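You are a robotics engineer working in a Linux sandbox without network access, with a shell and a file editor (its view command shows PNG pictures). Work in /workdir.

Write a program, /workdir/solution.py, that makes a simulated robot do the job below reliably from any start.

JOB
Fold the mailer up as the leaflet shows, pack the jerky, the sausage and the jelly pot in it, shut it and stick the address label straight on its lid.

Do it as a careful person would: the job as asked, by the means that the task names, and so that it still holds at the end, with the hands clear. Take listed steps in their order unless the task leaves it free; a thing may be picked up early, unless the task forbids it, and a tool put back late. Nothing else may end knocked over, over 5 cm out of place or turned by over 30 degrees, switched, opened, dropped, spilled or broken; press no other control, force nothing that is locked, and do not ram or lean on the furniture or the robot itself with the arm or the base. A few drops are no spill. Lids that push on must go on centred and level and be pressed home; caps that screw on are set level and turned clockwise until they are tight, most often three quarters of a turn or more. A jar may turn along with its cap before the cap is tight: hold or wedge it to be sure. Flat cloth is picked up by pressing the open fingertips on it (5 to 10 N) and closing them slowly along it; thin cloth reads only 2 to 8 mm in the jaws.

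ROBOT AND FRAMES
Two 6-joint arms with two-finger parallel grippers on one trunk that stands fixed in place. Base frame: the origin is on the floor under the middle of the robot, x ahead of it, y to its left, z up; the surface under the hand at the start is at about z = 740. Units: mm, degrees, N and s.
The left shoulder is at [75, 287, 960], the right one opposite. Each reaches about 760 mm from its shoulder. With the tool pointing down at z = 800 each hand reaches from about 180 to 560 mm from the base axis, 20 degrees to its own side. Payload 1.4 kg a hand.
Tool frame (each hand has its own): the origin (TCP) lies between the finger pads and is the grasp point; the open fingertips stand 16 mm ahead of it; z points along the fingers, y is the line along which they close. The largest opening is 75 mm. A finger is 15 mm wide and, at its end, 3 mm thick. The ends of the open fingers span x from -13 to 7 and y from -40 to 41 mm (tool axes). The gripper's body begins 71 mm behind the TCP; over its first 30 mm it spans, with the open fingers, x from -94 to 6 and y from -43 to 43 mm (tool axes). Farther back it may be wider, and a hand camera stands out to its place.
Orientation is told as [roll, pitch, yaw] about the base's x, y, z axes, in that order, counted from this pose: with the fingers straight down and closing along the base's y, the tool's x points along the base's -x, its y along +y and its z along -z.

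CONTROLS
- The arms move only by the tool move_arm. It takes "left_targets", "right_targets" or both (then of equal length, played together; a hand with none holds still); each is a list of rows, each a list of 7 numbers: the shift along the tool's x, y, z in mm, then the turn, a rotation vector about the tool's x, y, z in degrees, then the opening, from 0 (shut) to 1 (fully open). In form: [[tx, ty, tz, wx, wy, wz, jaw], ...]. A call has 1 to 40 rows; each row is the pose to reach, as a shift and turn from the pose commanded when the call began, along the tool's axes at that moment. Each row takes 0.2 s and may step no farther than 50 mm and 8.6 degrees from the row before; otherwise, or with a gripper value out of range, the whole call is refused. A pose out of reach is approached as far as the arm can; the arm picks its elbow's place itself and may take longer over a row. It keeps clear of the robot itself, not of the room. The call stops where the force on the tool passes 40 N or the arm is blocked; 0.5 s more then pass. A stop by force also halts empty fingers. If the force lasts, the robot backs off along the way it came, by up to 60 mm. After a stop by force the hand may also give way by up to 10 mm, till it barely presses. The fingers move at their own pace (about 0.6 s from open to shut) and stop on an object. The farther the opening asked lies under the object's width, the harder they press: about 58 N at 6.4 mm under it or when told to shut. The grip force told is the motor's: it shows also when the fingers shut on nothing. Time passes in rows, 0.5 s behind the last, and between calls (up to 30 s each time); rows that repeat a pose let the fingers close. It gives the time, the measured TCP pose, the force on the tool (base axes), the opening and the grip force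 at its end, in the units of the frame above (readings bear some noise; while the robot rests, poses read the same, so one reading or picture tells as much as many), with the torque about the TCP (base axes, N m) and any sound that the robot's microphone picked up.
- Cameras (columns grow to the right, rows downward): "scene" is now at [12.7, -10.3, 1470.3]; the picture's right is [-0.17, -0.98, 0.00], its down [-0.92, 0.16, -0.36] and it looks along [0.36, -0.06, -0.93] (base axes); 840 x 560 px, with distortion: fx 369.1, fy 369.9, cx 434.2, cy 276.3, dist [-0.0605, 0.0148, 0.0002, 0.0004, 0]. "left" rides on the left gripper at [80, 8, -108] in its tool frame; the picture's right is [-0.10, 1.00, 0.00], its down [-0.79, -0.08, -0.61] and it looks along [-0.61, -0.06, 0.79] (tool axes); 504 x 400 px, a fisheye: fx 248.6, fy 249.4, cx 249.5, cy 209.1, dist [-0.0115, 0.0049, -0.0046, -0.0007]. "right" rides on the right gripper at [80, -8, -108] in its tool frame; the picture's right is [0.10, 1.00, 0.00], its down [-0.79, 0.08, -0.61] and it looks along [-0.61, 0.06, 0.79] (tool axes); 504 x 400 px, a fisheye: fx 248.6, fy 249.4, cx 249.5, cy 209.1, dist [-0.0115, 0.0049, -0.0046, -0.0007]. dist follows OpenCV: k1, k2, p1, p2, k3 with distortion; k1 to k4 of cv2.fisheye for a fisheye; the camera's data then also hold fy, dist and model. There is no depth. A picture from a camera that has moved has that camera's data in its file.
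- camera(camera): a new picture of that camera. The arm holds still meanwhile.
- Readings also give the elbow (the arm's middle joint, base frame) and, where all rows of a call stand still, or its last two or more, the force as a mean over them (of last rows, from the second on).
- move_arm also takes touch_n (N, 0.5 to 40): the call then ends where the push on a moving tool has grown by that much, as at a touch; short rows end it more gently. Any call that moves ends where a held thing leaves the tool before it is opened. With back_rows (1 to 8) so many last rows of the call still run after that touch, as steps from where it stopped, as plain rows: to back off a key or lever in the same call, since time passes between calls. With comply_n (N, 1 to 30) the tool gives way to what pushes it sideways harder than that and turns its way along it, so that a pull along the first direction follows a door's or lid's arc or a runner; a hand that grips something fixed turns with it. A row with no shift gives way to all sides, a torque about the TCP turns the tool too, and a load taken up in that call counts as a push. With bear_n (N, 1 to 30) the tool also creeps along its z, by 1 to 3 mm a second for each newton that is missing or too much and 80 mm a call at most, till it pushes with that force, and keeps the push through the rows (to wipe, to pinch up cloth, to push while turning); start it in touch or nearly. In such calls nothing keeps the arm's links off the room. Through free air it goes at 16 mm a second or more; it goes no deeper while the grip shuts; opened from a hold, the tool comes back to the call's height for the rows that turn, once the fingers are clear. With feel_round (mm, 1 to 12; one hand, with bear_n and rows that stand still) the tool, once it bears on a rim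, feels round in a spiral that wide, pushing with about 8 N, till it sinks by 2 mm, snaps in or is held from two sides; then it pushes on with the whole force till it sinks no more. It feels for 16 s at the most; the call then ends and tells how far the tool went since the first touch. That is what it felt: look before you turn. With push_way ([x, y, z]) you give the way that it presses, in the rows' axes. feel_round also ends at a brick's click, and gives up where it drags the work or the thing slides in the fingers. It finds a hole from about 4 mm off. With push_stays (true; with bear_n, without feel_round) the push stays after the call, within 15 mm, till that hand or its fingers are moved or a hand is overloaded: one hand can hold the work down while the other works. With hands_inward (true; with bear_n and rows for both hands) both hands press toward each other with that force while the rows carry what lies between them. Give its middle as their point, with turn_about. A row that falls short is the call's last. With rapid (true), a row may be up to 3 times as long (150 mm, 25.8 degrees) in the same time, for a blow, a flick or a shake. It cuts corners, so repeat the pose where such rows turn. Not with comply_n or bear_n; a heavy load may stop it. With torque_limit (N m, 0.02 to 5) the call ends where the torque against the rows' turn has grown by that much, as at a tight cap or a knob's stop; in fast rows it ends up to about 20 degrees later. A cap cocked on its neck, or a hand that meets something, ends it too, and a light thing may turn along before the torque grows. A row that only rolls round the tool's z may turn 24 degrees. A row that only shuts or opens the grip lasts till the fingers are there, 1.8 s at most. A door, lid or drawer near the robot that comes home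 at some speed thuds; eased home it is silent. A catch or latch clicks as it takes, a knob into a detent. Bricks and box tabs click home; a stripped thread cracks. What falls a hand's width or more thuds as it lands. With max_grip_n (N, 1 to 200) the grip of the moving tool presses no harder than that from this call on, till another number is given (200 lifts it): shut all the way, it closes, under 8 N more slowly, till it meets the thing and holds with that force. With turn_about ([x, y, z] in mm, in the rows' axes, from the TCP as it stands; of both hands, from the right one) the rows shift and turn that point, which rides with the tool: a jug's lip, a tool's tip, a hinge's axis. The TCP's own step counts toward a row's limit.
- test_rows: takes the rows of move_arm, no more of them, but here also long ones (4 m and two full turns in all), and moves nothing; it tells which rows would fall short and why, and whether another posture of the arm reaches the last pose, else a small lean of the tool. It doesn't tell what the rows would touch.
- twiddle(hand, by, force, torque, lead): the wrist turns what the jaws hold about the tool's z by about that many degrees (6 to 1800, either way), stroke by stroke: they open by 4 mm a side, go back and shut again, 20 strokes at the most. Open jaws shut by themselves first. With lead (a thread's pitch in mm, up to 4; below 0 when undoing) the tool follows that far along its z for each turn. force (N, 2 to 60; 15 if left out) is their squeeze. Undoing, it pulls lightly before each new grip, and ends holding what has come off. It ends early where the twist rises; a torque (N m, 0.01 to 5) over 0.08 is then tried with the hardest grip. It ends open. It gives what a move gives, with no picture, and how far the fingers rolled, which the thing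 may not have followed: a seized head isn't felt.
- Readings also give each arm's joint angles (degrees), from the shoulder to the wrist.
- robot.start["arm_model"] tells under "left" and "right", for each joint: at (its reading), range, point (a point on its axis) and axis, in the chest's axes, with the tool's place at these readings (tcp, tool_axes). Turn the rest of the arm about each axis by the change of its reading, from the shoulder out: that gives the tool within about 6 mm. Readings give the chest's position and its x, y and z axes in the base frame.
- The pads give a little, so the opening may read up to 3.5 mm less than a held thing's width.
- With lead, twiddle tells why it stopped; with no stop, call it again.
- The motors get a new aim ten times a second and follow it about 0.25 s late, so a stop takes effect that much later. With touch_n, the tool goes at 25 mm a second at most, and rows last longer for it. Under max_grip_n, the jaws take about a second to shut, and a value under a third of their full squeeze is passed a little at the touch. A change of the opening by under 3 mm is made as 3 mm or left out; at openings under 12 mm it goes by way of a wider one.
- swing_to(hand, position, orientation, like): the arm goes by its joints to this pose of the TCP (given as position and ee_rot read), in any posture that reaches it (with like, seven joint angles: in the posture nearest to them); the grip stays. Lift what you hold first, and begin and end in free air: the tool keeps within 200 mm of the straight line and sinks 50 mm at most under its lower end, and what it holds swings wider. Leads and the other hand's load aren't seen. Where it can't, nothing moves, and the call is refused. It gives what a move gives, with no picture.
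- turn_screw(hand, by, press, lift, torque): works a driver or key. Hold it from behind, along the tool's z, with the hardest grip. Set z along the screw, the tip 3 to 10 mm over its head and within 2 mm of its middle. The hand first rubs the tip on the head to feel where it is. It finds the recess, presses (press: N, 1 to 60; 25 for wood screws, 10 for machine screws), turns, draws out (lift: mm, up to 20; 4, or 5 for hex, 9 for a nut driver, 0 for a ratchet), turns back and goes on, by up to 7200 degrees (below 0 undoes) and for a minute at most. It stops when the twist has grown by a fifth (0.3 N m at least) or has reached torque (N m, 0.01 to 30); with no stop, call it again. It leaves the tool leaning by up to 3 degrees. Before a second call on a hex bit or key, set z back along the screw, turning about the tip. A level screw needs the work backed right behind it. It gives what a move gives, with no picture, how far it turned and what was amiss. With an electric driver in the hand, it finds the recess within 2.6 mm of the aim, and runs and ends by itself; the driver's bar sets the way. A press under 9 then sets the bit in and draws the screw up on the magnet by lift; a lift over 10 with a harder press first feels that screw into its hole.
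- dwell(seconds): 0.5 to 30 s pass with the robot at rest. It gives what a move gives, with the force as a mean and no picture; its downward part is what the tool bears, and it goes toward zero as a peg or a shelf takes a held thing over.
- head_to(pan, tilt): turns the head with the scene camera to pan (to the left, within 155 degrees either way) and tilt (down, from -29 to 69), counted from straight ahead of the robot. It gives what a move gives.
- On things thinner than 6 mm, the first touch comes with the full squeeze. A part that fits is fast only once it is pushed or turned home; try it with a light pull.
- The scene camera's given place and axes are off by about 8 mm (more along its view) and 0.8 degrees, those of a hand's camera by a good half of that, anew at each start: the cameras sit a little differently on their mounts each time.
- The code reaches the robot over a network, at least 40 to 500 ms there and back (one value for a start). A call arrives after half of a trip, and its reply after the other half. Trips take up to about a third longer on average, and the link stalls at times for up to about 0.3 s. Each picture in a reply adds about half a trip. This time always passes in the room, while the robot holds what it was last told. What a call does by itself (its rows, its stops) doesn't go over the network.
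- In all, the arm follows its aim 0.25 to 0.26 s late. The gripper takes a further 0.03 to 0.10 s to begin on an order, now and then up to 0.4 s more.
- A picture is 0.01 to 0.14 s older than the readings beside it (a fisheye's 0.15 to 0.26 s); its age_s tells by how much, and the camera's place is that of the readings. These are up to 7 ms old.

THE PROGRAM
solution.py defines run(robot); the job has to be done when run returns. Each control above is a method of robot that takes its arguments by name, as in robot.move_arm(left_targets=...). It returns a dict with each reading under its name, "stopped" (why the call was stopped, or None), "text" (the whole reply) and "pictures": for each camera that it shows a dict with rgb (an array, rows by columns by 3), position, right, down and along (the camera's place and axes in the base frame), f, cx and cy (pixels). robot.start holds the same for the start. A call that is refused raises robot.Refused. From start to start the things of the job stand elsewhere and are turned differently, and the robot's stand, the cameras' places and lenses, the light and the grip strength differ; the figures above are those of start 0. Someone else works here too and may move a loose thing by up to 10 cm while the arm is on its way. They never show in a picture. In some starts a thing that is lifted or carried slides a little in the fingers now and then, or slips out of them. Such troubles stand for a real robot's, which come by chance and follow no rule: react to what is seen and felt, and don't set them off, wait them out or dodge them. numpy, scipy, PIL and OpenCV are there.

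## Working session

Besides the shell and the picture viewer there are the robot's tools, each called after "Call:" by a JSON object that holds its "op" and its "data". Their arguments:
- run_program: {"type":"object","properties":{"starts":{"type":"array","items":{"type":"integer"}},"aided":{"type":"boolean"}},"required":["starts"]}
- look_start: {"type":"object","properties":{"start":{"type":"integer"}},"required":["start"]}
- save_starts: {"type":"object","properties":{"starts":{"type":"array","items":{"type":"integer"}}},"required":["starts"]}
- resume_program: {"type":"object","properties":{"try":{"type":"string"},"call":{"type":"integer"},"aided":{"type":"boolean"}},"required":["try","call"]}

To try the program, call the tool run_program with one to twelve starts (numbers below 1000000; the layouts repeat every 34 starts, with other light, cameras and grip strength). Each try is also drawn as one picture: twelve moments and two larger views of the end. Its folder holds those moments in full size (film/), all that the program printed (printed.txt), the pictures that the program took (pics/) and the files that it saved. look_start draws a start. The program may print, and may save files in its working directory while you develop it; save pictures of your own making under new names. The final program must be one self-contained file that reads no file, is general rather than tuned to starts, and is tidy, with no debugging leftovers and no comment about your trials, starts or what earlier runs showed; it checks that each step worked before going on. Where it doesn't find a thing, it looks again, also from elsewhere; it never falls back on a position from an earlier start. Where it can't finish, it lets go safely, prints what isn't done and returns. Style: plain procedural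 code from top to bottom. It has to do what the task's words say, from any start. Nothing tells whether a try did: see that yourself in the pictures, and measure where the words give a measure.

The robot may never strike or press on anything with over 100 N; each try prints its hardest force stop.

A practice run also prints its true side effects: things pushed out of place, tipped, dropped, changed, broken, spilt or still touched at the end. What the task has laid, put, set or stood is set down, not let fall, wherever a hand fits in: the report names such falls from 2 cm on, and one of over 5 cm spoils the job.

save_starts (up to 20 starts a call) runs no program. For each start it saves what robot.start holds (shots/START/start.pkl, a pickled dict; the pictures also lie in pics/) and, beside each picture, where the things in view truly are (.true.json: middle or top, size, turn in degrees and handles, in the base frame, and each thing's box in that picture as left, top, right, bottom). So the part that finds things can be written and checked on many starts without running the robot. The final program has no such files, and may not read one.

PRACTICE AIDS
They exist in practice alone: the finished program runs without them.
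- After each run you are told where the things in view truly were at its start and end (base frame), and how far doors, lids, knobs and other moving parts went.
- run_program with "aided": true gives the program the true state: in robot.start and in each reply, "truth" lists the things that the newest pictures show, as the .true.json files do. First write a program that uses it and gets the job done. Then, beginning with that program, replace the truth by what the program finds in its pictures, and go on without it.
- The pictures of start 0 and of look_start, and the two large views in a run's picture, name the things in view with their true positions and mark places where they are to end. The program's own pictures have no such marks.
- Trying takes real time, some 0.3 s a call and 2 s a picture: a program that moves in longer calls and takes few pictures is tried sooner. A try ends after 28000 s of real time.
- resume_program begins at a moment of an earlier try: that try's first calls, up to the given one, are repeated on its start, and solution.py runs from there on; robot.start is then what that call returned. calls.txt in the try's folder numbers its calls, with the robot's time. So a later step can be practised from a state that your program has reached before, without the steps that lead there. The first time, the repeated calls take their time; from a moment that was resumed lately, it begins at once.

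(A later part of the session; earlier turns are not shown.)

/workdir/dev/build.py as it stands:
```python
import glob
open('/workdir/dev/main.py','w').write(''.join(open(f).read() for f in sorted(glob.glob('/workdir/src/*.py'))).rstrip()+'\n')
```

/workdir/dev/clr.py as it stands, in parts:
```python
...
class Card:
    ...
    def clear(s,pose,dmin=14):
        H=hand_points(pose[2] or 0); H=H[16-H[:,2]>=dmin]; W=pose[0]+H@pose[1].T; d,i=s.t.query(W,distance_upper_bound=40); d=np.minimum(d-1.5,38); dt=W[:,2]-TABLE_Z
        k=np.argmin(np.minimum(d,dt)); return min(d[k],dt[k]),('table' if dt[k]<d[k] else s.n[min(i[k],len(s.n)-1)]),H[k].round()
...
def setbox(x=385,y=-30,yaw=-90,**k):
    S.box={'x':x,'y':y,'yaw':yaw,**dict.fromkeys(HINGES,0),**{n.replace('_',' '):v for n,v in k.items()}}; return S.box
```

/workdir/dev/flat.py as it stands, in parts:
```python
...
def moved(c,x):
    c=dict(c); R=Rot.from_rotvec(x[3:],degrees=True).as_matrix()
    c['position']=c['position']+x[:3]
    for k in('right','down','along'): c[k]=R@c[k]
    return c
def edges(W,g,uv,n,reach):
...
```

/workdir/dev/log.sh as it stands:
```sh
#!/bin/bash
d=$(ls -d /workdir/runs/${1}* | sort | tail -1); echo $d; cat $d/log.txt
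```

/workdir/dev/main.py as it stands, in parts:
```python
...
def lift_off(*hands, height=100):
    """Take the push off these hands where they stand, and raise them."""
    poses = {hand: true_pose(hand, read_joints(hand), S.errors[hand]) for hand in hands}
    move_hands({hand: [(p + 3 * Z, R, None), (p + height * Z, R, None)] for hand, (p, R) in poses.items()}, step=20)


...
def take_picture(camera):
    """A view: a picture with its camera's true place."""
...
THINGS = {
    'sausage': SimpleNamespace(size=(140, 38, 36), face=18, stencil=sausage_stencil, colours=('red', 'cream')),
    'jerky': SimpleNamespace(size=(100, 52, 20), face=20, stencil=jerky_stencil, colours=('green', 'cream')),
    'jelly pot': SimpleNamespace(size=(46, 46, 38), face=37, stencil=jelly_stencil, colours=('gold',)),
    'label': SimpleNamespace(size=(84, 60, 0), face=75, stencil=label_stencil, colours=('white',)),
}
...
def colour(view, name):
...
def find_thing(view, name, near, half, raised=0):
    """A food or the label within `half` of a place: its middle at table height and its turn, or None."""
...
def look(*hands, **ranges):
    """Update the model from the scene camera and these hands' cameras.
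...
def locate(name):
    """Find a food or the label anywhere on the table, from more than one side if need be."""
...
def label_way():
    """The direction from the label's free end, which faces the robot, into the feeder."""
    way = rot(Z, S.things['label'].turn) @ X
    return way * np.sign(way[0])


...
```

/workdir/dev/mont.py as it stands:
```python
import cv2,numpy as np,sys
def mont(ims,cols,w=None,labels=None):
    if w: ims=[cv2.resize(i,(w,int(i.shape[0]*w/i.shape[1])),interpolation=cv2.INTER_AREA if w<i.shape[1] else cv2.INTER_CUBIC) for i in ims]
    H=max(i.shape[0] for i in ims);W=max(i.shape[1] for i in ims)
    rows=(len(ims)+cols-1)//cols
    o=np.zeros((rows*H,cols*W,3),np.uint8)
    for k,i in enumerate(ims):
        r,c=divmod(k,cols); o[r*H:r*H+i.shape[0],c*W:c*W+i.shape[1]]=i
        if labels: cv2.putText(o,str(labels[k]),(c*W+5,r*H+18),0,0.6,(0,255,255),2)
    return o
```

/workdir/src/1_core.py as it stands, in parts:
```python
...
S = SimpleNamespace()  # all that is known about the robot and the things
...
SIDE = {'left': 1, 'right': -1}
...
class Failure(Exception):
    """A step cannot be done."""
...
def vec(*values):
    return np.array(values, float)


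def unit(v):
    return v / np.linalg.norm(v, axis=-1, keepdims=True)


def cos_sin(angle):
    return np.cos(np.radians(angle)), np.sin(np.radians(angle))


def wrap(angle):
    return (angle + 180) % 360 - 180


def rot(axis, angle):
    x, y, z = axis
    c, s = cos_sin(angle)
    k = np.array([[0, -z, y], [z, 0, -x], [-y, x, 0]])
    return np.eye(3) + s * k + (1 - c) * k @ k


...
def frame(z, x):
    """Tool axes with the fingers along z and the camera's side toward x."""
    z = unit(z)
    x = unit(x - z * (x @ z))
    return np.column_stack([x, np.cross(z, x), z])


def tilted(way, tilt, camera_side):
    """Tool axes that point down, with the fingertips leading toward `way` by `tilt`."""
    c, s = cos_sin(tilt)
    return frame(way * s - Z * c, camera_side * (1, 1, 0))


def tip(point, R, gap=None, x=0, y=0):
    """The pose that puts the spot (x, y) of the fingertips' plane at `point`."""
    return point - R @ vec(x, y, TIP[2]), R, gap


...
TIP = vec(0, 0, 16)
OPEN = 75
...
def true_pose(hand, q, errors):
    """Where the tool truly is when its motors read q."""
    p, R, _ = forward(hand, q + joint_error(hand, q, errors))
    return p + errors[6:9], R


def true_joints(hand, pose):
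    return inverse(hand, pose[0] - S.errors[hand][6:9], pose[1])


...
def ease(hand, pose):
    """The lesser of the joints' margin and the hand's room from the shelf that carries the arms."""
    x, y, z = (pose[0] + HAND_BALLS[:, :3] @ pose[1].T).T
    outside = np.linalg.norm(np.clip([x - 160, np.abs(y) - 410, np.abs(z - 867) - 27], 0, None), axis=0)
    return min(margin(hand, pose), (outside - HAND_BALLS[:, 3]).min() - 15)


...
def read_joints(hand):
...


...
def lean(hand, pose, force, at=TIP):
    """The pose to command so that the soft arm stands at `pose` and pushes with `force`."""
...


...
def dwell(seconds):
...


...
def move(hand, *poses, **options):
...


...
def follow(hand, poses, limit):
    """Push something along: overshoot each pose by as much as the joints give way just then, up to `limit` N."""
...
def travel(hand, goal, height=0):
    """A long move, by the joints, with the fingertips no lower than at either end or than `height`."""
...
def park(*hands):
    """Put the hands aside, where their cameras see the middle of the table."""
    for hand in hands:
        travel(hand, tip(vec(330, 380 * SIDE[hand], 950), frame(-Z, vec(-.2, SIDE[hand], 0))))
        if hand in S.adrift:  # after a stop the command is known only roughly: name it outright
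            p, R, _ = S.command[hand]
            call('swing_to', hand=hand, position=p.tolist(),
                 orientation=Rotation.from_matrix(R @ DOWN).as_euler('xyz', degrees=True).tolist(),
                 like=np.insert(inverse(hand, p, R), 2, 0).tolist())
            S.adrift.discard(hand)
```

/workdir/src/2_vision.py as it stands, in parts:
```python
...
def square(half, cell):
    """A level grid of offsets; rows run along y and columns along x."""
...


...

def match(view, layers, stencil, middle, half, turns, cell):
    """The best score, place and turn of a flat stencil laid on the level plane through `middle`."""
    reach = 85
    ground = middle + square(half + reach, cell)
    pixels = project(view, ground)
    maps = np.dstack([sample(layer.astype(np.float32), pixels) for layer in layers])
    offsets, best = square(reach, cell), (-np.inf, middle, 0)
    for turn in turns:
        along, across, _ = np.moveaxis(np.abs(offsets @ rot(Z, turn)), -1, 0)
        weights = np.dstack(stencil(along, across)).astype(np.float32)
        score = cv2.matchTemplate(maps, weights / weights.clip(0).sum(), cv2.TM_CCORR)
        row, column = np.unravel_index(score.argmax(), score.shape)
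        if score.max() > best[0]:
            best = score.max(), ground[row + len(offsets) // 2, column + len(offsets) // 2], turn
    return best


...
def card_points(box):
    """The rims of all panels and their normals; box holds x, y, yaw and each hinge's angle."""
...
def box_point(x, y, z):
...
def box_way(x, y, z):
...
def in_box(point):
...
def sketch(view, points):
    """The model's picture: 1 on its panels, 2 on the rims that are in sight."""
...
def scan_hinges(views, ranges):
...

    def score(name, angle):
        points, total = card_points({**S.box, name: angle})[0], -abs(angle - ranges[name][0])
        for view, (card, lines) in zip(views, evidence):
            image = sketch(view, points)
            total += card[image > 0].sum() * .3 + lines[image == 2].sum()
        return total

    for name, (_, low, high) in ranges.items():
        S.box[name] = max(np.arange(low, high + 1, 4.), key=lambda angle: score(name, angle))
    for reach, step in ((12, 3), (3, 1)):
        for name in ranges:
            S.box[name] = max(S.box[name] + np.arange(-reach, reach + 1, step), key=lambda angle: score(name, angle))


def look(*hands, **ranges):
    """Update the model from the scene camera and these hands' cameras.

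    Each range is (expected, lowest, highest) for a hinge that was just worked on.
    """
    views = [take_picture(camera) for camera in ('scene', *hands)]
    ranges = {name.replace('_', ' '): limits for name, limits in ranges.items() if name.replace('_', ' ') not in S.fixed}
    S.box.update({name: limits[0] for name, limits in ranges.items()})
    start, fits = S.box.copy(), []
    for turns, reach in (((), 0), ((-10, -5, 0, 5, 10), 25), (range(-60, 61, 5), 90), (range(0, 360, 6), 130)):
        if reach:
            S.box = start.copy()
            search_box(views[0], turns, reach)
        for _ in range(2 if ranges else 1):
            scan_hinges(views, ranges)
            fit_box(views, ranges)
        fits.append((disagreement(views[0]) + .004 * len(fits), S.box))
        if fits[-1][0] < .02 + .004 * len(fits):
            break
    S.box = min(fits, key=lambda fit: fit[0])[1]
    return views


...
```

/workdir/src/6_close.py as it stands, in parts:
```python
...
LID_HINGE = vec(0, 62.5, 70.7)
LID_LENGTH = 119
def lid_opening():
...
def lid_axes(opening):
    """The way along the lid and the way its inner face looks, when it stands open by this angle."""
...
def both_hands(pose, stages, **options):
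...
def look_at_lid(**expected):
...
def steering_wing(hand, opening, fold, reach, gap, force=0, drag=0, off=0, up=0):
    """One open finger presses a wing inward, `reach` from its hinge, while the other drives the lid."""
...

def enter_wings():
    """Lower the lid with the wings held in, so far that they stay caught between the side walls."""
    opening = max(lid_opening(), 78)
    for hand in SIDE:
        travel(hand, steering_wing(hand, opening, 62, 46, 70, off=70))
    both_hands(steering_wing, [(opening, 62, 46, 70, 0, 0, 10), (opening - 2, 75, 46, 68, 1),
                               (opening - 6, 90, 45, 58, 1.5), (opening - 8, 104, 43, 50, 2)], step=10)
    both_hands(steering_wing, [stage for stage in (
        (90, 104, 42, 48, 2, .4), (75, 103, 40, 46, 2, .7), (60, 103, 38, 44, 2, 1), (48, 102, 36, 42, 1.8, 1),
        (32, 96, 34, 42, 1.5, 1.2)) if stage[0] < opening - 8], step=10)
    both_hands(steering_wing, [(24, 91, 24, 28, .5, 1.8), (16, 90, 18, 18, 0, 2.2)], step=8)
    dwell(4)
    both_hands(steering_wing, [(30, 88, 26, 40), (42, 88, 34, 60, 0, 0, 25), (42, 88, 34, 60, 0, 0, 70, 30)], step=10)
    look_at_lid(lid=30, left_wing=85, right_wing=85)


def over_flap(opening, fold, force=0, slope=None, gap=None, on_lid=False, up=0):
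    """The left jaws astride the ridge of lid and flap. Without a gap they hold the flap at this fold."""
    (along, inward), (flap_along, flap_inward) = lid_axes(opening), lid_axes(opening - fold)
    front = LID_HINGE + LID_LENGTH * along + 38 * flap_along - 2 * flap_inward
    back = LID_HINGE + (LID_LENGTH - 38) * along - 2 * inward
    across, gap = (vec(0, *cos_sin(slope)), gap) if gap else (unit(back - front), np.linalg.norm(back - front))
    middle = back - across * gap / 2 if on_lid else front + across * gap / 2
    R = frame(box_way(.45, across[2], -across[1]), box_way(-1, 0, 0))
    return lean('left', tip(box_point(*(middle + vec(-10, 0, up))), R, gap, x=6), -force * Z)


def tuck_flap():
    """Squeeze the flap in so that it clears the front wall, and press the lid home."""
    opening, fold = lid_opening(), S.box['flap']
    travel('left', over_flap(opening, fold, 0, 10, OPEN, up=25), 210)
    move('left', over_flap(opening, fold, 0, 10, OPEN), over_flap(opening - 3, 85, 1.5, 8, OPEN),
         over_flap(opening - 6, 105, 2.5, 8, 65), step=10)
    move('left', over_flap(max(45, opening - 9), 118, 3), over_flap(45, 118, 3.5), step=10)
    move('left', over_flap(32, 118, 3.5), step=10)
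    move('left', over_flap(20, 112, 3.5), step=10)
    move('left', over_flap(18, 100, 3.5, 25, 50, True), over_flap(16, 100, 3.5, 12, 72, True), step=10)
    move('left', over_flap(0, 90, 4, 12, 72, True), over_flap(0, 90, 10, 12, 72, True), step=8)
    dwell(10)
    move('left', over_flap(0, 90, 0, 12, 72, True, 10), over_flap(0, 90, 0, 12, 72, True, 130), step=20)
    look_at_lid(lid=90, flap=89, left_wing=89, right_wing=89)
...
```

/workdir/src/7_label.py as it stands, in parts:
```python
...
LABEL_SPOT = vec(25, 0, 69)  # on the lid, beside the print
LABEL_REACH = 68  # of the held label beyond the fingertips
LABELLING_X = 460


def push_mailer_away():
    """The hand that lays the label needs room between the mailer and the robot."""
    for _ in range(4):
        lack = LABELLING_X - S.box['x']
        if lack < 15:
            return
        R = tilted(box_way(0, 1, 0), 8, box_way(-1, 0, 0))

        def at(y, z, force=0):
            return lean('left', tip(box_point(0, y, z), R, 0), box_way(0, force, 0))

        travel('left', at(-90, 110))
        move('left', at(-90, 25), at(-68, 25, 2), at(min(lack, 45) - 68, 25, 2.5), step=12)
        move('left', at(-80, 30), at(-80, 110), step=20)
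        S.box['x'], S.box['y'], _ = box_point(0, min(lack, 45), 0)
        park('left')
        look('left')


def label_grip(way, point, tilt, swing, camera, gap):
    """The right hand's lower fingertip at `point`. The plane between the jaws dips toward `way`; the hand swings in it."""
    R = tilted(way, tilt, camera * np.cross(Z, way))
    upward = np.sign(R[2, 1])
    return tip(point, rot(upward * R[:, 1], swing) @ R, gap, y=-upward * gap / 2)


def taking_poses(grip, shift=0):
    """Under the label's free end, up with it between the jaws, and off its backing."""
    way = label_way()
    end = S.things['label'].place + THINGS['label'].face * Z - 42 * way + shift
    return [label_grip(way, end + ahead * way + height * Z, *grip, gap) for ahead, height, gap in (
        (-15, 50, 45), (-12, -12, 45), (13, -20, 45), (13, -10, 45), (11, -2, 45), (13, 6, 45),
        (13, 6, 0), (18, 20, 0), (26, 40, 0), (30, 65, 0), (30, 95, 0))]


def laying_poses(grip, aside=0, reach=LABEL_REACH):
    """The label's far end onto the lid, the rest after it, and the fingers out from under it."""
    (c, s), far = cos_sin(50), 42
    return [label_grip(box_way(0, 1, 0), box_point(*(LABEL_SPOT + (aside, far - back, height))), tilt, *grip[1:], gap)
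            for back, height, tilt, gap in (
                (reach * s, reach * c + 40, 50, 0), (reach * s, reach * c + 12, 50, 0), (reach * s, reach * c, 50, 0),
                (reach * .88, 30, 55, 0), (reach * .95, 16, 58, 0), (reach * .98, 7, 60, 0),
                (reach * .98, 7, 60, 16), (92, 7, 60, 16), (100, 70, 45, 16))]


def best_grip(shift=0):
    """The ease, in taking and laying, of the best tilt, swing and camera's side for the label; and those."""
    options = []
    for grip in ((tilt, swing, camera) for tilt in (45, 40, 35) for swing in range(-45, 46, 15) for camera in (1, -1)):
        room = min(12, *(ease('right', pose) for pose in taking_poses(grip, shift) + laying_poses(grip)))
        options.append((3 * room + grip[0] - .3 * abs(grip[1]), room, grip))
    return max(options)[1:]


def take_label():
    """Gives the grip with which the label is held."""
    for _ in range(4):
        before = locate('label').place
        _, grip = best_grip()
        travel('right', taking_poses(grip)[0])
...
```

```bash
cd /workdir; python - <<'E'
import re
def sub(f,a,b,n=1):
    s=open(f).read(); assert s.count(a)>=1,(f,a); open(f,'w').write(s.replace(a,b) if n==0 else s.replace(a,b,n))
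sub('src/1_core.py','''    """Put the hands aside, where their cameras see the middle of the table."""
    for hand in hands:
        travel(hand, tip(vec(330, 380 * SIDE[hand], 950), frame(-Z, vec(-.2, SIDE[hand], 0))))
''','''    """Put the open hands aside, where their cameras see the middle of the table."""
    for hand in hands:
        outward = unit(vec(-.2, SIDE[hand], 0))
        travel(hand, tip(vec(330, 350 * SIDE[hand], 990), tilted(-outward, 30, outward), OPEN))
''')
sub('src/2_vision.py','''    def score(name, angle):
        points, total = card_points({**S.box, name: angle})[0], -abs(angle - ranges[name][0])
        for view, (card, lines) in zip(views, evidence):
            image = sketch(view, points)
            total += card[image > 0].sum() * .3 + lines[image == 2].sum()
        return total

    for name, (_, low, high) in ranges.items():
        S.box[name] = max(np.arange(low, high + 1, 4.), key=lambda angle: score(name, angle))
    for reach, step in ((12, 3), (3, 1)):
        for name in ranges:
            S.box[name] = max(S.box[name] + np.arange(-reach, reach + 1, step), key=lambda angle: score(name, angle))
''','''    def score(angles):
        points = card_points({**S.box, **angles})[0]
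        total = -sum(abs(angle - ranges[name][0]) for name, angle in angles.items())
        for view, (card, lines) in zip(views, evidence):
            image = sketch(view, points)
            total += card[image > 0].sum() * .3 + lines[image == 2].sum()
        return total

    if 'flap' in ranges:  # the lid and its flap can only be told together
        S.box.update(max(({'lid': lid, 'flap': flap} for lid in np.arange(*ranges['lid'][1:], 7.)
                          for flap in np.arange(*ranges['flap'][1:], 13.)), key=score))
    for name, (_, low, high) in ranges.items():
        S.box.update(max(({name: angle} for angle in np.arange(low, high + 1, 4.)), key=score))
    for reach, step in ((12, 3), (3, 1)):
        for name in ranges:
            S.box.update(max(({name: S.box[name] + change} for change in range(-reach, reach + 1, step)), key=score))
''')
sub('src/2_vision.py','''    for turns, reach in (((), 0), ((-10, -5, 0, 5, 10), 25), (range(-60, 61, 5), 90), (range(0, 360, 6), 130)):
''','''    searches = ((), 0), ((-10, -5, 0, 5, 10), 25), (range(-60, 61, 5), 90), (range(0, 360, 6), 130)
    for turns, reach in searches[:3] if S.fixed else searches:
''')
sub('src/2_vision.py','''def match(view, layers, stencil, middle, half, turns, cell):
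    """The best score, place and turn of a flat stencil laid on the level plane through `middle`."""
    reach = 85
    ground = middle + square(half + reach, cell)
''','''def match(view, layers, stencil, middle, half, turns, cell, plane=np.eye(3)):
    """The best score, place and turn of a flat stencil laid on a plane through `middle`."""
    reach = 85
    ground = middle + square(half + reach, cell) @ plane.T
''')
s=open('src/6_close.py').read()
s=s[:s.index('def enter_wings')]+'''def enter_wings():
    """Lower the lid with the wings held in, so far that they stay caught between the side walls."""
    opening = max(lid_opening(), 78)
    for hand in SIDE:
        travel(hand, steering_wing(hand, opening, 62, 46, 70, off=70))
    both_hands(steering_wing, [(opening, 62, 46, 70, 0, 0, 10), (opening - 2, 75, 46, 68, 1),
                               (opening - 6, 90, 45, 58, 1.5), (opening - 8, 104, 43, 50, 2)], step=10)
    both_hands(steering_wing, [stage for stage in (
        (90, 104, 42, 48, 2, .4), (75, 103, 40, 46, 2, .7), (60, 103, 38, 44, 2, 1), (48, 102, 36, 42, 1.8, 1),
        (32, 96, 34, 42, 1.5, 1.2)) if stage[0] < opening - 8], step=10)
    both_hands(steering_wing, [(24, 91, 24, 28, .5, 1.8)], step=8)
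    dwell(4)
    both_hands(steering_wing, [(36, 88, 26, 40), (46, 88, 34, 60, 0, 0, 25), (46, 88, 34, 60, 0, 0, 70, 30)], step=10)
    look_at_lid(lid=40, left_wing=88, right_wing=88)


def over_flap(opening, fold, force=0, slope=None, gap=None, on_lid=False, up=0):
    """The left jaws astride the ridge of lid and flap. Without a gap they hold the flap at this fold."""
    (along, inward), (flap_along, flap_inward) = lid_axes(opening), lid_axes(opening - fold)
    front = LID_HINGE + LID_LENGTH * along + 40 * flap_along - 2 * flap_inward
    back = LID_HINGE + (LID_LENGTH - 40) * along - 2 * inward
    across, gap = (vec(0, *cos_sin(slope)), gap) if gap else (unit(back - front), np.linalg.norm(back - front))
    middle = back - across * gap / 2 if on_lid else front + across * gap / 2
    R = frame(box_way(.45, across[2], -across[1]), box_way(-1, 0, 0))
    return lean('left', tip(box_point(*(middle + vec(-10, 0, up))), R, gap, x=6), -force * Z)


def tuck_flap():
    """Squeeze the flap in so that it clears the front wall, and press the lid home."""
    opening, fold = lid_opening(), S.box['flap']
    low = max(40, opening - 8)
    travel('left', over_flap(opening, fold - 10, 0, 10, OPEN, up=30), 210)
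    move('left', over_flap(opening, fold - 10, 0, 10, OPEN), step=10)
    follow('left', [over_flap(angle, bend, 0, 8, gap) for angle, bend, gap in zip(
        np.linspace(opening, low, 5), np.linspace(fold + 5, 112, 5), (75, 75, 75, 68, 60))], 5)
    follow('left', [over_flap(angle, 118) for angle in (low, *np.arange(low - 6, 40, -8), 38, 33, 28)] + [over_flap(22, 112)], 5)
    move('left', over_flap(19, 100, 3.5, 25, 50, True), over_flap(16, 100, 3.5, 12, 72, True), step=10)
    move('left', over_flap(0, 90, 4, 12, 72, True), over_flap(0, 90, 10, 12, 72, True), step=8)
    dwell(10)
    move('left', over_flap(0, 90, 0, 12, 72, True, 10), over_flap(0, 90, 0, 12, 72, True, 130), step=20)
    look_at_lid(lid=90, flap=89, left_wing=89, right_wing=89)


def raise_lid(opening):
    """Lift the lid by a fingertip under its flap."""
    R = tilted(box_way(1, 0, 0), 65, box_way(0, -1, 0))

    def under(angle, aside=0, force=0, down=0):
        point = LID_HINGE + LID_LENGTH * lid_axes(angle)[0] + 48 * lid_axes(angle - S.box['flap'])[0]
        return lean('left', tip(box_point(*(point - vec(60 + aside, 0, down))), R, 0), force * Z)

    start = lid_opening()
    travel('left', under(start, 90, down=22), 130)
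    move('left', under(start, down=22), *(under(angle, force=1.5) for angle in np.linspace(start, opening, 5)), step=10)
    dwell(3)
    move('left', under(opening - 20, down=15), under(opening - 20, 90, down=15), step=15)
    look_at_lid(lid=100 - opening)


def shut_lid():
    for _ in range(10):
        opening, wings_in = lid_opening(), min(S.box['left wing'], S.box['right wing']) > 72
        if opening < 8 and S.box['flap'] > 75:
            return
        if opening < 36:
            raise_lid(62)
        elif opening < 60 or opening < 85 and wings_in:
            tuck_flap()
        else:
            enter_wings()
    raise Failure('the lid could not be shut')


'''
open('src/6_close.py','w').write(s)
E
python dev/build.py; cd dev; cat > t25.py <<'E'
from clr import *
for h in SIDE:
    o=unit(vec(-.2,SIDE[h],0)); p=tip(vec(330,350*SIDE[h],990),tilted(-o,30,o)); print(true_joints(h,p),ease(h,p))
LK={s+' '+p:90 for s in SIDE for p in('outer','top','inner','front ear','back ear','wing')}
for x in(385,420):
  for y in(-30,44):
    setbox(x,y,front=88,back=88,lid=62,flap=53,**LK)
    R = tilted(box_way(1, 0, 0), 65, box_way(0, -1, 0))
    def under(angle, aside=0, force=0, down=0):
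        point = LID_HINGE + LID_LENGTH * lid_axes(angle)[0] + 48 * lid_axes(angle - S.box['flap'])[0]
        return lean('left', tip(box_point(*(point - vec(60 + aside, 0, down))), R, 0), force * Z)
    C=Card(S.box)
    print(x,y,[round(ease('left',p)) for p in(under(30,90,down=22),under(30,down=22),under(45),under(62))],C.clear(under(30,down=22),0),C.clear(under(30,40,down=22),0), in_box(under(30,down=22)[0]))
E
python t25.py
```

```text
[ -21.5    3.2   96.    86.6   60.5 -101.7] 1.4251955318873115
[ -21.5    3.2   96.    86.6   60.5 -101.7] 1.4251955318873115
385 -30 [9, 9, 29, 28] (np.float64(0.441772088652747), np.str_('flap'), array([  4.,  -8., -12.])) (np.float64(20.948423575956035), np.str_('front'), array([-6.,  2., 16.])) [-74.5 -84.7  96.2]
385 44 [9, 9, 24, 24] (np.float64(0.44177208865264195), np.str_('flap'), array([  4.,  -8., -12.])) (np.float64(20.948423575956163), np.str_('front'), array([-6.,  2., 16.])) [-74.5 -84.7  96.2]
420 -30 [23, 29, 28, 27] (np.float64(0.44177208865269546), np.str_('flap'), array([  4.,  -8., -12.])) (np.float64(20.948423575956088), np.str_('front'), array([-6.,  2., 16.])) [-74.5 -84.7  96.2]
420 44 [25, 24, 24, 23] (np.float64(0.44177208865279405), np.str_('flap'), array([  4.,  -8., -12.])) (np.float64(20.94842357595603), np.str_('front'), array([-6.,  2., 16.])) [-74.5 -84.7  96.2]
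```

```bash
cd /workdir; sed -i 's/vec(330, 350 \* SIDE\[hand\], 990)/vec(350, 350 * SIDE[hand], 965)/' src/1_core.py; sed -i 's/vec(60 + aside, 0, down)/vec(64 + aside, 0, down)/; s/down=22/down=28/g' src/6_close.py
python - <<'E'
s=open('/workdir/src/7_label.py').read()
s=s[:s.index('def label_grip')]+'''def label_grip(way, point, tilt, swing, camera, gap):
    """The right hand's lower fingertip at `point`. The plane between the jaws dips toward `way`; the hand swings in it."""
    R = tilted(way, tilt, camera * np.cross(Z, way))
    upward = np.sign(R[2, 1])
    return tip(point, rot(upward * R[:, 1], swing) @ R, gap, y=-upward * gap / 2)


def taking_poses(grip, shift=0):
    """Under the label's free end, up with it between the jaws, and off its backing."""
    way = label_way()
    end = S.things['label'].place + THINGS['label'].face * Z - 42 * way + shift
    return [label_grip(way, end + ahead * way + height * Z, *grip, gap) for ahead, height, gap in (
        (-12, 40, 45), (-12, -12, 45), (13, -20, 45), (13, -10, 45), (11, -2, 45), (13, 6, 45),
        *((13, 6, gap) for gap in range(40, -1, -5)), (13, 6, 0), (18, 20, 0), (26, 40, 0), (30, 65, 0), (30, 78, 0))]


def laying_poses(grip, aside=0, reach=LABEL_REACH):
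    """The label's far end onto the lid, the rest after it, and the fingers out from under it."""
    (c, s), far = cos_sin(50), 42
    return [label_grip(box_way(0, 1, 0), box_point(*(LABEL_SPOT + (aside, far - back, height))), tilt, *grip[1:], gap)
            for back, height, tilt, gap in (
                (reach * s, reach * c + 35, 50, 0), (reach * s, reach * c + 12, 50, 0), (reach * s, reach * c, 50, 0),
                (reach * .88, 30, 55, 0), (reach * .95, 16, 58, 0), (reach * .98, 7, 60, 0),
                (reach * .98, 7, 60, 8), (reach * .98, 7, 60, 16), (92, 7, 60, 16), (100, 70, 45, 16))]


def best_grip(shift=0):
    """The ease, in taking and laying, of the best tilt, swing and camera's side for the label; and those."""
    options = []
    for grip in ((tilt, swing, camera) for tilt in (45, 40, 35) for swing in range(-45, 46, 15) for camera in (1, -1)):
        room = min(12, *(ease('right', pose) for pose in taking_poses(grip, shift) + laying_poses(grip)))
        options.append((3 * room + grip[0] - .3 * abs(grip[1]), room, grip))
    return max(options)[1:]


def take_label():
    """Peel the label off its feeder; gives the grip, or None if the feeder had been moved."""
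    before = locate('label').place
    _, grip = best_grip()
    travel('right', taking_poses(grip)[0], 130)
    seen = find_thing(take_picture('right'), 'label', before, 60)
    if not seen or np.linalg.norm(seen.place - before) > 15:
        return None
    S.things['label'] = seen
    poses = taking_poses(grip)
    move('right', *poses[1:3], step=10)
    move('right', *poses[3:], step=4)
    return grip


def watching_label():
    """The left hand's pose for a look at the label's place on the lid."""
    return tip(box_point(-75, 25, 175), tilted(unit(box_way(1, -.3, 0)), 8, box_way(-1, .3, 0)), OPEN)


def held_label(grip):
    """How far the label in the hand is turned and lies to the right, and how far it reaches; or None."""
    p, R = true_pose('right', read_joints('right'), S.errors['right'])
    upward = R[:, 1] * np.sign(R[2, 1])
    along = rot(upward, -grip[1]) @ R[:, 2]
    view, fits, fingertips = take_picture('left'), [], p + R @ TIP
    for droop in range(-8, 25, 4):
        plane = np.column_stack([along, np.cross(upward, along), upward]) @ rot(Y, droop)
        layers, middle = [colour(view, 'white')], fingertips + (LABEL_REACH - 42) * plane[:, 0]
        _, middle, turn = match(view, layers, label_stencil, middle, 24, range(-40, 41, 5), 3, plane)
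        score, middle, turn = match(view, layers, label_stencil, middle, 5, turn + np.arange(-5, 5.1, .5), 1, plane)
        ahead, aside, _ = (middle - fingertips) @ plane @ rot(Z, turn)
        fits.append((score, turn, -aside, ahead + 42))
        print('    droop', droop, np.round(fits[-1], 2))
    return max(fits)[1:] if max(fits)[0] > .4 else None


def press_label(y, gap):
    R = tilted(box_way(1, 0, 0), 0 if gap else 35, box_way(0, -1, 0) if gap else box_way(-1, 0, 0))
    point = box_point(*(LABEL_SPOT + y * Y))
    return tip(point + 10 * Z, R, gap), lean('left', tip(point, R, gap), -6 * Z)


def lay_label(grip):
    """Lay the label on the lid, true to its edges, and pin it there while the fingers leave; tells whether it was held."""
    travel('right', laying_poses(grip)[0], 160)
    travel('left', watching_label())
    held = held_label(grip)
    if not held:
        return False
    turn, aside, reach = held
    poses = laying_poses((grip[0], grip[1] - turn, grip[2]), -aside, reach)
    move('right', *poses[:2], step=10)
    move('right', *poses[2:6], step=4)
    over, down = press_label(15, 0)
    move('left', (over[0] + 50 * Z, *over[1:]))
    move('left', over, down, step=10)
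    move('right', *poses[6:9], step=3)
    move('right', poses[9], step=15)
    move('left', over, step=10)
    return True


def stick_label():
    push_mailer_away()
    for _ in range(4):
        grip = take_label()
        laid = grip and lay_label(grip)
        park('right')
        if laid:
            break
        park('left')
    else:
        raise Failure('the label could not be brought to the lid')
    for gap, rows in ((0, (0, -18, -36, 36)), (40, (36, 18, 0, -18, -36))):
        for y in rows:
            over, down = press_label(y, gap)
            move('left', over, step=20)
            move('left', down, down, over, step=10)
    move('left', watching_label())
    label = find_thing(take_picture('left'), 'label', box_point(*LABEL_SPOT), 60, LABEL_SPOT[2] - THINGS['label'].face)
    park('left')
    look('left', 'right')
    if not label or abs(wrap(2 * (label.turn - S.box['yaw'] - 90))) > 10:
        raise Failure('the label is not seen to lie straight on the lid')


'''
open('/workdir/src/7_label.py','w').write(s)
E
python dev/build.py; cd dev; cat > t25.py <<'E'
from clr import *
for h in SIDE:
    o=unit(vec(-.2,SIDE[h],0)); p=tip(vec(350,350*SIDE[h],965),tilted(-o,30,o)); print(true_joints(h,p),ease(h,p))
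for x in(445,470):
  for y in(-50,-30,44):
   for yaw in(-80,-90,-100):
    setbox(x,y,yaw)
    print(x,y,yaw,round(ease('left',watching_label())),[round(ease('left',press_label(yy,g)[0])) for g in(0,40) for yy in(-36,15,36)],true_joints('left',watching_label()).round(),true_joints('left',press_label(36,0)[0]).round())
E
python t25.py
```

```text
[ -20.     6.9   97.6   80.5   60.4 -100.1] 7.539217025451478
[ -20.     6.9   97.6   80.5   60.4 -100.1] 7.539217025451478
445 -50 -80 -2 [64, 56, 50, -1, 0, 0] [ 36.  58.  29.  90.  83. -60.] [ 36.  53.  64.  36.  67. -38.]
445 -50 -90 -10 [58, 48, 41, -1, 0, 0] [ 36.  66.  14.  98.  82. -71.] [ 36.  58.  55.  45.  62. -48.]
445 -50 -100 -11 [51, 39, 29, -1, 0, 0] [ 36.  66.  14.  99.  82. -81.] [ 36.  64.  43.  56.  59. -59.]
445 -30 -80 4 [65, 57, 53, -1, 0, 0] [ 34.  51.  41.  84.  83. -62.] [ 34.  51.  69.  35.  66. -40.]
445 -30 -90 -4 [59, 50, 45, -1, 0, 0] [ 34.  58.  28.  92.  82. -73.] [ 34.  55.  61.  43.  62. -50.]
445 -30 -100 -12 [52, 41, 34, -1, 0, 0] [ 34.  66.  14. 100.  82. -83.] [ 34.  60.  51.  54.  59. -61.]
445 44 -80 12 [63, 60, 56, 20, 1, -1] [ 26.  39.  63.  76.  82. -70.] [ 27.  43.  83.  32.  63. -48.]
445 44 -90 8 [59, 52, 48, 21, -1, -1] [ 26.  42.  57.  80.  82. -80.] [ 27.  46.  76.  40.  59. -58.]
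445 44 -100 4 [52, 43, 38, 22, -1, -1] [ 26.  47.  49.  84.  82. -91.] [ 27.  50.  69.  50.  57. -69.]
470 -50 -80 -8 [60, 47, 37, 0, 0, 0] [ 35.  66.  14.  96.  83. -62.] [ 34.  60.  51.  43.  66. -40.]
470 -50 -90 -9 [54, 39, 24, 0, 0, 0] [ 34.  67.  14.  97.  82. -72.] [ 34.  66.  38.  54.  62. -50.]
470 -50 -100 -10 [46, 27, 0, 0, 0, 0] [ 34.  67.  14.  98.  82. -83.] [ 35.  78.  14.  72.  59. -61.]
470 -30 -80 -9 [61, 52, 43, -1, 0, 0] [ 33.  66.  14.  97.  83. -64.] [ 33.  57.  57.  41.  65. -42.]
470 -30 -90 -10 [55, 44, 33, -1, 0, 0] [ 32.  66.  14.  98.  82. -74.] [ 33.  62.  47.  50.  61. -52.]
470 -30 -100 -11 [47, 33, 16, -1, 0, 0] [ 32.  67.  14.  99.  82. -84.] [ 33.  70.  30.  65.  58. -63.]
470 44 -80 7 [62, 55, 51, 13, -1, 0] [ 25.  46.  51.  81.  82. -72.] [ 25.  48.  73.  37.  62. -49.]
470 44 -90 2 [56, 47, 42, 14, -1, 0] [ 25.  51.  42.  86.  82. -82.] [ 25.  52.  65.  46.  59. -60.]
470 44 -100 -6 [47, 37, 32, 15, -1, 0] [ 25.  58.  29.  94.  82. -92.] [ 26.  57.  56.  56.  57. -71.]
```

```bash
cd /workdir; python - <<'E'
s=open('/workdir/src/7_label.py').read()
s=s[:s.index('def watching_label')]+'''def held_label(grip):
    """Show the label to the scene camera: how far it is turned and lies to the left in the jaws, or None."""
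    travel('right', label_grip(box_way(0, 1, 0), box_point(25, -20, 150), 75, *grip[1:], 0), 150)
    view = take_picture('scene')
    p, R = true_pose('right', read_joints('right'), S.errors['right'])
    upward, fingertips = R[:, 1] * np.sign(R[2, 1]), p + R @ TIP
    along = rot(upward, -grip[1]) @ R[:, 2]
    plane = np.column_stack([along, np.cross(upward, along), upward]) @ rot(Y, LABEL_DROOP)
    layers, middle = [colour(view, 'white')], fingertips + (LABEL_REACH - 42) * plane[:, 0]
    _, middle, turn = match(view, layers, label_stencil, middle, 24, range(-40, 41, 5), 3, plane)
    score, middle, turn = match(view, layers, label_stencil, middle, 6, turn + np.arange(-5, 5.1, .5), 1, plane)
    print('    held', score, turn, (middle - fingertips) @ plane @ rot(Z, turn))
    return (turn, (middle - fingertips) @ plane @ rot(Z, turn) @ Y) if score > .35 else None


def press_label(y, gap):
    """The left fingertips over the label and pressing on it: shut on its middle line, or open near its edges."""
    way = box_way(0, 1, 0) if gap else box_way(1, 0, 0)
    point, R = box_point(*(LABEL_SPOT + y * Y)), tilted(way, 35, -way)
    return tip(point + 12 * Z, R, gap), lean('left', tip(point, R, gap), -6 * Z)


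def lay_label(grip):
    """Lay the label on the lid, true to its edges, and pin it while the fingers leave; tells whether it was held."""
    held = held_label(grip)
    if not held:
        return False
    turn, aside = held
    poses = laying_poses((grip[0], grip[1] - turn, grip[2]), aside)
    move('right', *poses[:2], step=10)
    move('right', *poses[2:6], step=4)
    over, down = press_label(15, 0)
    travel('left', (over[0] + 50 * Z, *over[1:]))
    move('left', over, down, step=10)
    move('right', *poses[6:9], step=3)
    move('right', poses[9], step=15)
    move('left', over, step=10)
    return True


def stick_label():
    push_mailer_away()
    for _ in range(4):
        grip = take_label()
        laid = grip and lay_label(grip)
        park('right')
        if laid:
            break
    else:
        raise Failure('the label could not be brought to the lid')
    for gap, rows in ((0, (0, -18, -36, 36)), (40, (36, 18, 0, -18, -36))):
        for y in rows:
            over, down = press_label(y, gap)
            move('left', over, step=20)
            move('left', down, down, over, step=10)
    lift_off('left', height=60)
    park('left')
    view = look('left', 'right')[0]
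    label = find_thing(view, 'label', box_point(*LABEL_SPOT), 60, LABEL_SPOT[2] - THINGS['label'].face)
    if not label or abs(wrap(2 * (label.turn - S.box['yaw'] - 90))) > 10:
        raise Failure('the label is not seen to lie straight on the lid')


'''
s=s.replace('''def laying_poses(grip, aside=0, reach=LABEL_REACH):''','def laying_poses(grip, aside=0):').replace("(c, s), far = cos_sin(50), 42","(c, s), reach, far = cos_sin(50), LABEL_REACH, 42").replace("LABELLING_X = 460","LABEL_DROOP = 5\nLABELLING_X = 460")
open('/workdir/src/7_label.py','w').write(s)
E
python dev/build.py; cd dev; cat > t25.py <<'E'
from clr import *
for x in(445,470):
  for y in(-50,44):
   for yaw in(-80,-100):
    setbox(x,y,yaw)
    print(x,y,yaw,[round(ease('left',press_label(yy,g)[0])) for g in(0,40) for yy in(-36,15,36)],[round(ease('right',label_grip(box_way(0, 1, 0), box_point(25, -20, 150), 75, sw,c, 0))) for sw,c in((0,-1),(-15,-1),(-30,-1),(15,1),(30,1),(45,1))],[round(min(ease('right',p) for p in laying_poses((45,sw,c)))) for sw,c in((0,-1),(-15,-1),(-30,-1),(15,1),(30,1),(45,1))])
E
python t25.py
```

```text
445 -50 -80 [63, 55, 49, 44, 42, 39] [26, 31, 16, 10, 10, 15] [31, 36, 25, 17, 19, 23]
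445 -50 -100 [50, 39, 29, 56, 58, 53] [25, 14, 5, 14, 3, -1] [34, 27, 7, -7, 1, -1]
445 44 -80 [63, 59, 56, 60, 60, 59] [40, 24, 12, 18, 15, 16] [32, 32, 24, 7, 12, 15]
445 44 -100 [51, 42, 38, 56, 72, 70] [20, 13, -34, 8, 14, 7] [31, 13, -22, -18, -9, -4]
470 -50 -80 [59, 46, 37, 42, 35, 26] [27, 33, 18, 13, 15, 19] [35, 39, 26, 19, 24, 28]
470 -50 -100 [45, 27, 0, 62, 53, 44] [28, 15, 12, 15, 7, 4] [36, 28, 7, -5, 2, 5]
470 44 -80 [62, 55, 51, 60, 58, 57] [41, 27, 14, 21, 18, 20] [48, 34, 24, 9, 14, 16]
470 44 -100 [47, 37, 31, 69, 70, 67] [22, 13, -28, 10, 15, 11] [33, 13, -20, -15, -7, -3]
```

```bash
cd /workdir; python - <<'E'
s=open('/workdir/src/7_label.py').read()
a=s.index('def push_mailer_away'); b=s.index('def label_grip')
s=s[:a]+'''def push_mailer_away():
    """The hand that lays the label needs room before the mailer. Two fingertips push it there and square it."""
    way = rot(Z, 3) @ X
    for _ in range(4):
        lack, wall = LABELLING_X - S.box['x'], box_point(0, -68, 25)
        if lack < 15 and S.box['yaw'] > -93:
            return

        def at(ahead, up=0, force=0):
            return lean('left', tip(wall + ahead * way + up * Z, tilted(way, 8, -way), 70), force * way)

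        lack = np.clip(lack, 15, 80)
        travel('left', at(-30, 85))
        move('left', at(-30), at(0, 0, 2), at(lack, 0, 2.5), step=12)
        move('left', at(lack - 25, 5), at(lack - 25, 85), step=20)
        S.box['x'], S.box['y'], _ = box_point(0, 0, 0) + lack * way
        park('left')
        look('left')


'''+s[b:]
s=s.replace('''def best_grip(''','''def showing_pose(grip):
    return label_grip(box_way(0, 1, 0), box_point(25, -20, 150), 75, *grip[1:], 0)


def best_grip(''').replace("taking_poses(grip, shift) + laying_poses(grip)))","[*taking_poses(grip, shift), showing_pose(grip), *laying_poses(grip)]))").replace("travel('right', label_grip(box_way(0, 1, 0), box_point(25, -20, 150), 75, *grip[1:], 0), 150)","travel('right', showing_pose(grip), 150)")
open('/workdir/src/7_label.py','w').write(s)
E
python dev/build.py
```

```text
(no output)
```

Call:
{"op": "resume_program", "data": {"try": "082_start4", "call": 580, "aided": true}}

```text
start 4: the program ran to its end; ended at 1220 s after 77 calls; force stops 0; side effects: none; picture: runs/084_start4/film.png
truly, at the start (base frame, mm): mailer middle [367.0, 103.0, 741.0], turned -165.0 degrees; jerky middle [301.0, 339.0, 750.0], turned 35.0 degrees; mailer inside top [368.0, 99.0, 743.0], turned -165.0 degrees; sausage middle [457.0, 437.0, 758.0], turned 39.0 degrees; jelly pot middle [333.0, 439.0, 759.0], turned 72.0 degrees; address label middle [386.0, -324.0, 815.0], turned -109.0 degrees; label feeder middle [425.0, -337.0, 777.0], turned -109.0 degrees; mailer front wall middle [343.0, 195.0, 741.0], turned to 0.0 degrees (shut 90.0, open 0.0); mailer left front ear middle [465.0, 226.0, 741.0], turned to -0.0 degrees (shut 90.0, open 0.0); mailer right front ear middle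 [223.0, 163.0, 741.0], turned to -0.0 degrees (shut 90.0, open 0.0); mailer tuck flap middle [438.0, -169.0, 741.0], turned to -0.0 degrees (shut 90.0, open 0.0); mailer right lid wing middle [304.0, -111.0, 741.0], turned to 0.0 degrees (shut 90.0, open 0.0); mailer left outer wall middle [499.0, 137.0, 741.0], turned to 0.0 degrees (shut 90.0, open 0.0); mailer right outer wall middle [236.0, 69.0, 741.0], turned to -0.0 degrees (shut 90.0, open 0.0); mailer left wall top middle [535.0, 146.0, 741.0], turned to 0.0 degrees (shut 90.0, open 0.0); mailer right wall top middle [200.0, 59.0, 741.0], turned to -0.0 degrees (shut 90.0, open 0.0)
truly, at the end (base frame, mm): address label middle [494.0, -40.0, 810.0], turned -86.0 degrees; label feeder middle [425.0, -337.0, 777.0], turned -109.0 degrees; mailer right wall top middle [496.0, -113.0, 811.0], turned to 90.0 degrees (shut 90.0, open 0.0); mailer right outer wall middle [496.0, -117.0, 776.0], turned to 89.6 degrees (shut 90.0, open 0.0); mailer right inner wall middle [496.0, -109.0, 777.0], turned to 89.5 degrees (shut 90.0, open 0.0); mailer left wall top middle [484.0, 82.0, 811.0], turned to 89.5 degrees (shut 90.0, open 0.0); mailer left outer wall middle [484.0, 85.0, 776.0], turned to 89.6 degrees (shut 90.0, open 0.0); mailer left inner wall middle [484.0, 78.0, 777.0], turned to 89.9 degrees (shut 90.0, open 0.0); mailer front wall middle [428.0, -19.0, 776.0], turned to 89.5 degrees (shut 90.0, open 0.0); mailer lid middle [491.0, -16.0, 808.0], turned to 91.5 degrees (shut 90.0, open 0.0); mailer back wall middle [551.0, -12.0, 776.0], turned to 90.7 degrees (shut 90.0, open 0.0)
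truly, parts that move: mailer front wall turns from 90 (shut) to 0 (open) degrees: 0 at the start, 0 to 89.8 on the way, 89.5 at the end; mailer left front ear turns from 90 (shut) to 0 (open) degrees: -0 at the start, -0 to -0 on the way, -0 at the end; mailer right front ear turns from 90 (shut) to 0 (open) degrees: -0 at the start, -0 to -0 on the way, -0 at the end; mailer tuck flap turns from 90 (shut) to 0 (open) degrees: -0 at the start, -0 to 121.3 on the way, 88.5 at the end; mailer right lid wing turns from 90 (shut) to 0 (open) degrees: 0 at the start, 0 to 105.1 on the way, 89.1 at the end; mailer left outer wall turns from 90 (shut) to 0 (open) degrees: 0 at the start, 0 to 89.6 on the way, 89.6 at the end; mailer right outer wall turns from 90 (shut) to 0 (open) degrees: -0 at the start, -0 to 89.6 on the way, 89.6 at the end; mailer left wall top turns from 90 (shut) to 0 (open) degrees: 0 at the start, 0 to 89.6 on the way, 89.5 at the end
checkpoint 0.9 15 580
15@580 16@613 17@657 real 240s
```

```bash
cd /workdir; dev/log.sh | cut -c1-200; python dev/v.py -n 8 -w 520 -k 4
```

```text
/workdir/runs/084_start4
== 15 shutting the lid call 580 t1026 real 0
  583 enter_wings:1701 lid=-17 lw=98 rw=105 l[-81 72 144]g50 r[ 79 69 145]g50
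  584 enter_wings:1703 M406,-22,0 y-90 t0 lid=45 lw=101 rw=103 l[-80  0 103]g42 r[ 82  0 102]g42
  585 enter_wings:1706 M404,-22,0 y-90 t0 lid=60 lw=96 rw=102 l[-89 -5 93]g28 r[89 -5 92]g28
  587 enter_wings:1708 lid=42 lw=88 rw=88 l[-159  11 142]g60 r[160 11 144]g60
  588 look_at_lid:1617 B=91 l[-375 -57 221]g75
  592 LOOK look_at_lid:1618 d0.000 2.4s err 0.5,-3.2,-0.1 lid=46/42 lw=75/88 rw=93/88
  595 tuck_flap:1729 tf=71 l[ -4 -23 149]g75
  596 tuck_flap:1729 tf=79 l[ -4 -20 143]g75
  597 tuck_flap:1729 lid=44 tf=88 l[ -4 -17 134]g75
  598 tuck_flap:1729 M406,-23,0 y-90 t0 lid=48 tf=95 l[ -4 -17 122]g68
  599 tuck_flap:1729 lid=49 tf=101 l[ -4 -15 118]g60
  600 tuck_flap:1731 M408,-22,0 y-90 t0 lid=53 tf=121 l[ -4 -13 114]g43
  601 tuck_flap:1731 tf=118 l[ -4 -16 115]g44
  602 tuck_flap:1731 lid=54 tf=116 l[ -4 -19 113]g43
  603 tuck_flap:1731 lid=60 l[ -3 -25 104]g44
  604 tuck_flap:1731 lid=66 tf=110 l[ -3 -29 95]g46
  605 tuck_flap:1732 lid=72 tf=103 l[ -5 -44 89]g72
  606 tuck_flap:1733 lid=91 tf=88 l[ -7 -50 64]g72
  613 LOOK look_at_lid:1618 d0.000 2.5s err 1.4,-3.0,-0.4 lid=100/91 tf=99/88 lw=67/89
== 16 sticking the label on call 613 t1109 real 105
  619 LOOK push_mailer_:1794 d0.000 0.1s err 83.4,3.9,3.5 lid=100/92 tf=99/88 lw=70/89
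  620 find label scene 0.77 err [ 1. -4.] 0
  622 find label right 0.86 err [ 3. -4.] 0
  624 take_label:1847 addre391,-326,131 y-109 t49 r[ 298 -134 151]g0
  625 held_label:1853 addre494,-39,138 y-87 t22 r[ 25 -22 149]g0
    held 0.72253454 -1.5 [30.   0.8 -0. ]
  627 lay_label:1880 addre499,-37,108 y-85 t45 r[ 25 -9 128]g0
  628 lay_label:1881 addre496,-40,78 y-86 t1 r[ 25 -23 78]g0
  631 lay_label:1885 addre494,-40,71 y-86 t2 r[ 27 -45 80]g16
  657 LOOK stick_label:1908 d0.000 0.2s err 83.0,3.3,3.5 lid=100/92 tf=99/88 lw=71/89
  657 find label scene 0.90 err [ 3.5 -3.7] 0
/workdir/runs/084_start4 639r 649s 650l 651r 670s 671l 672r 677s 678l 679s 681r 685s 715s 716l 717r
```

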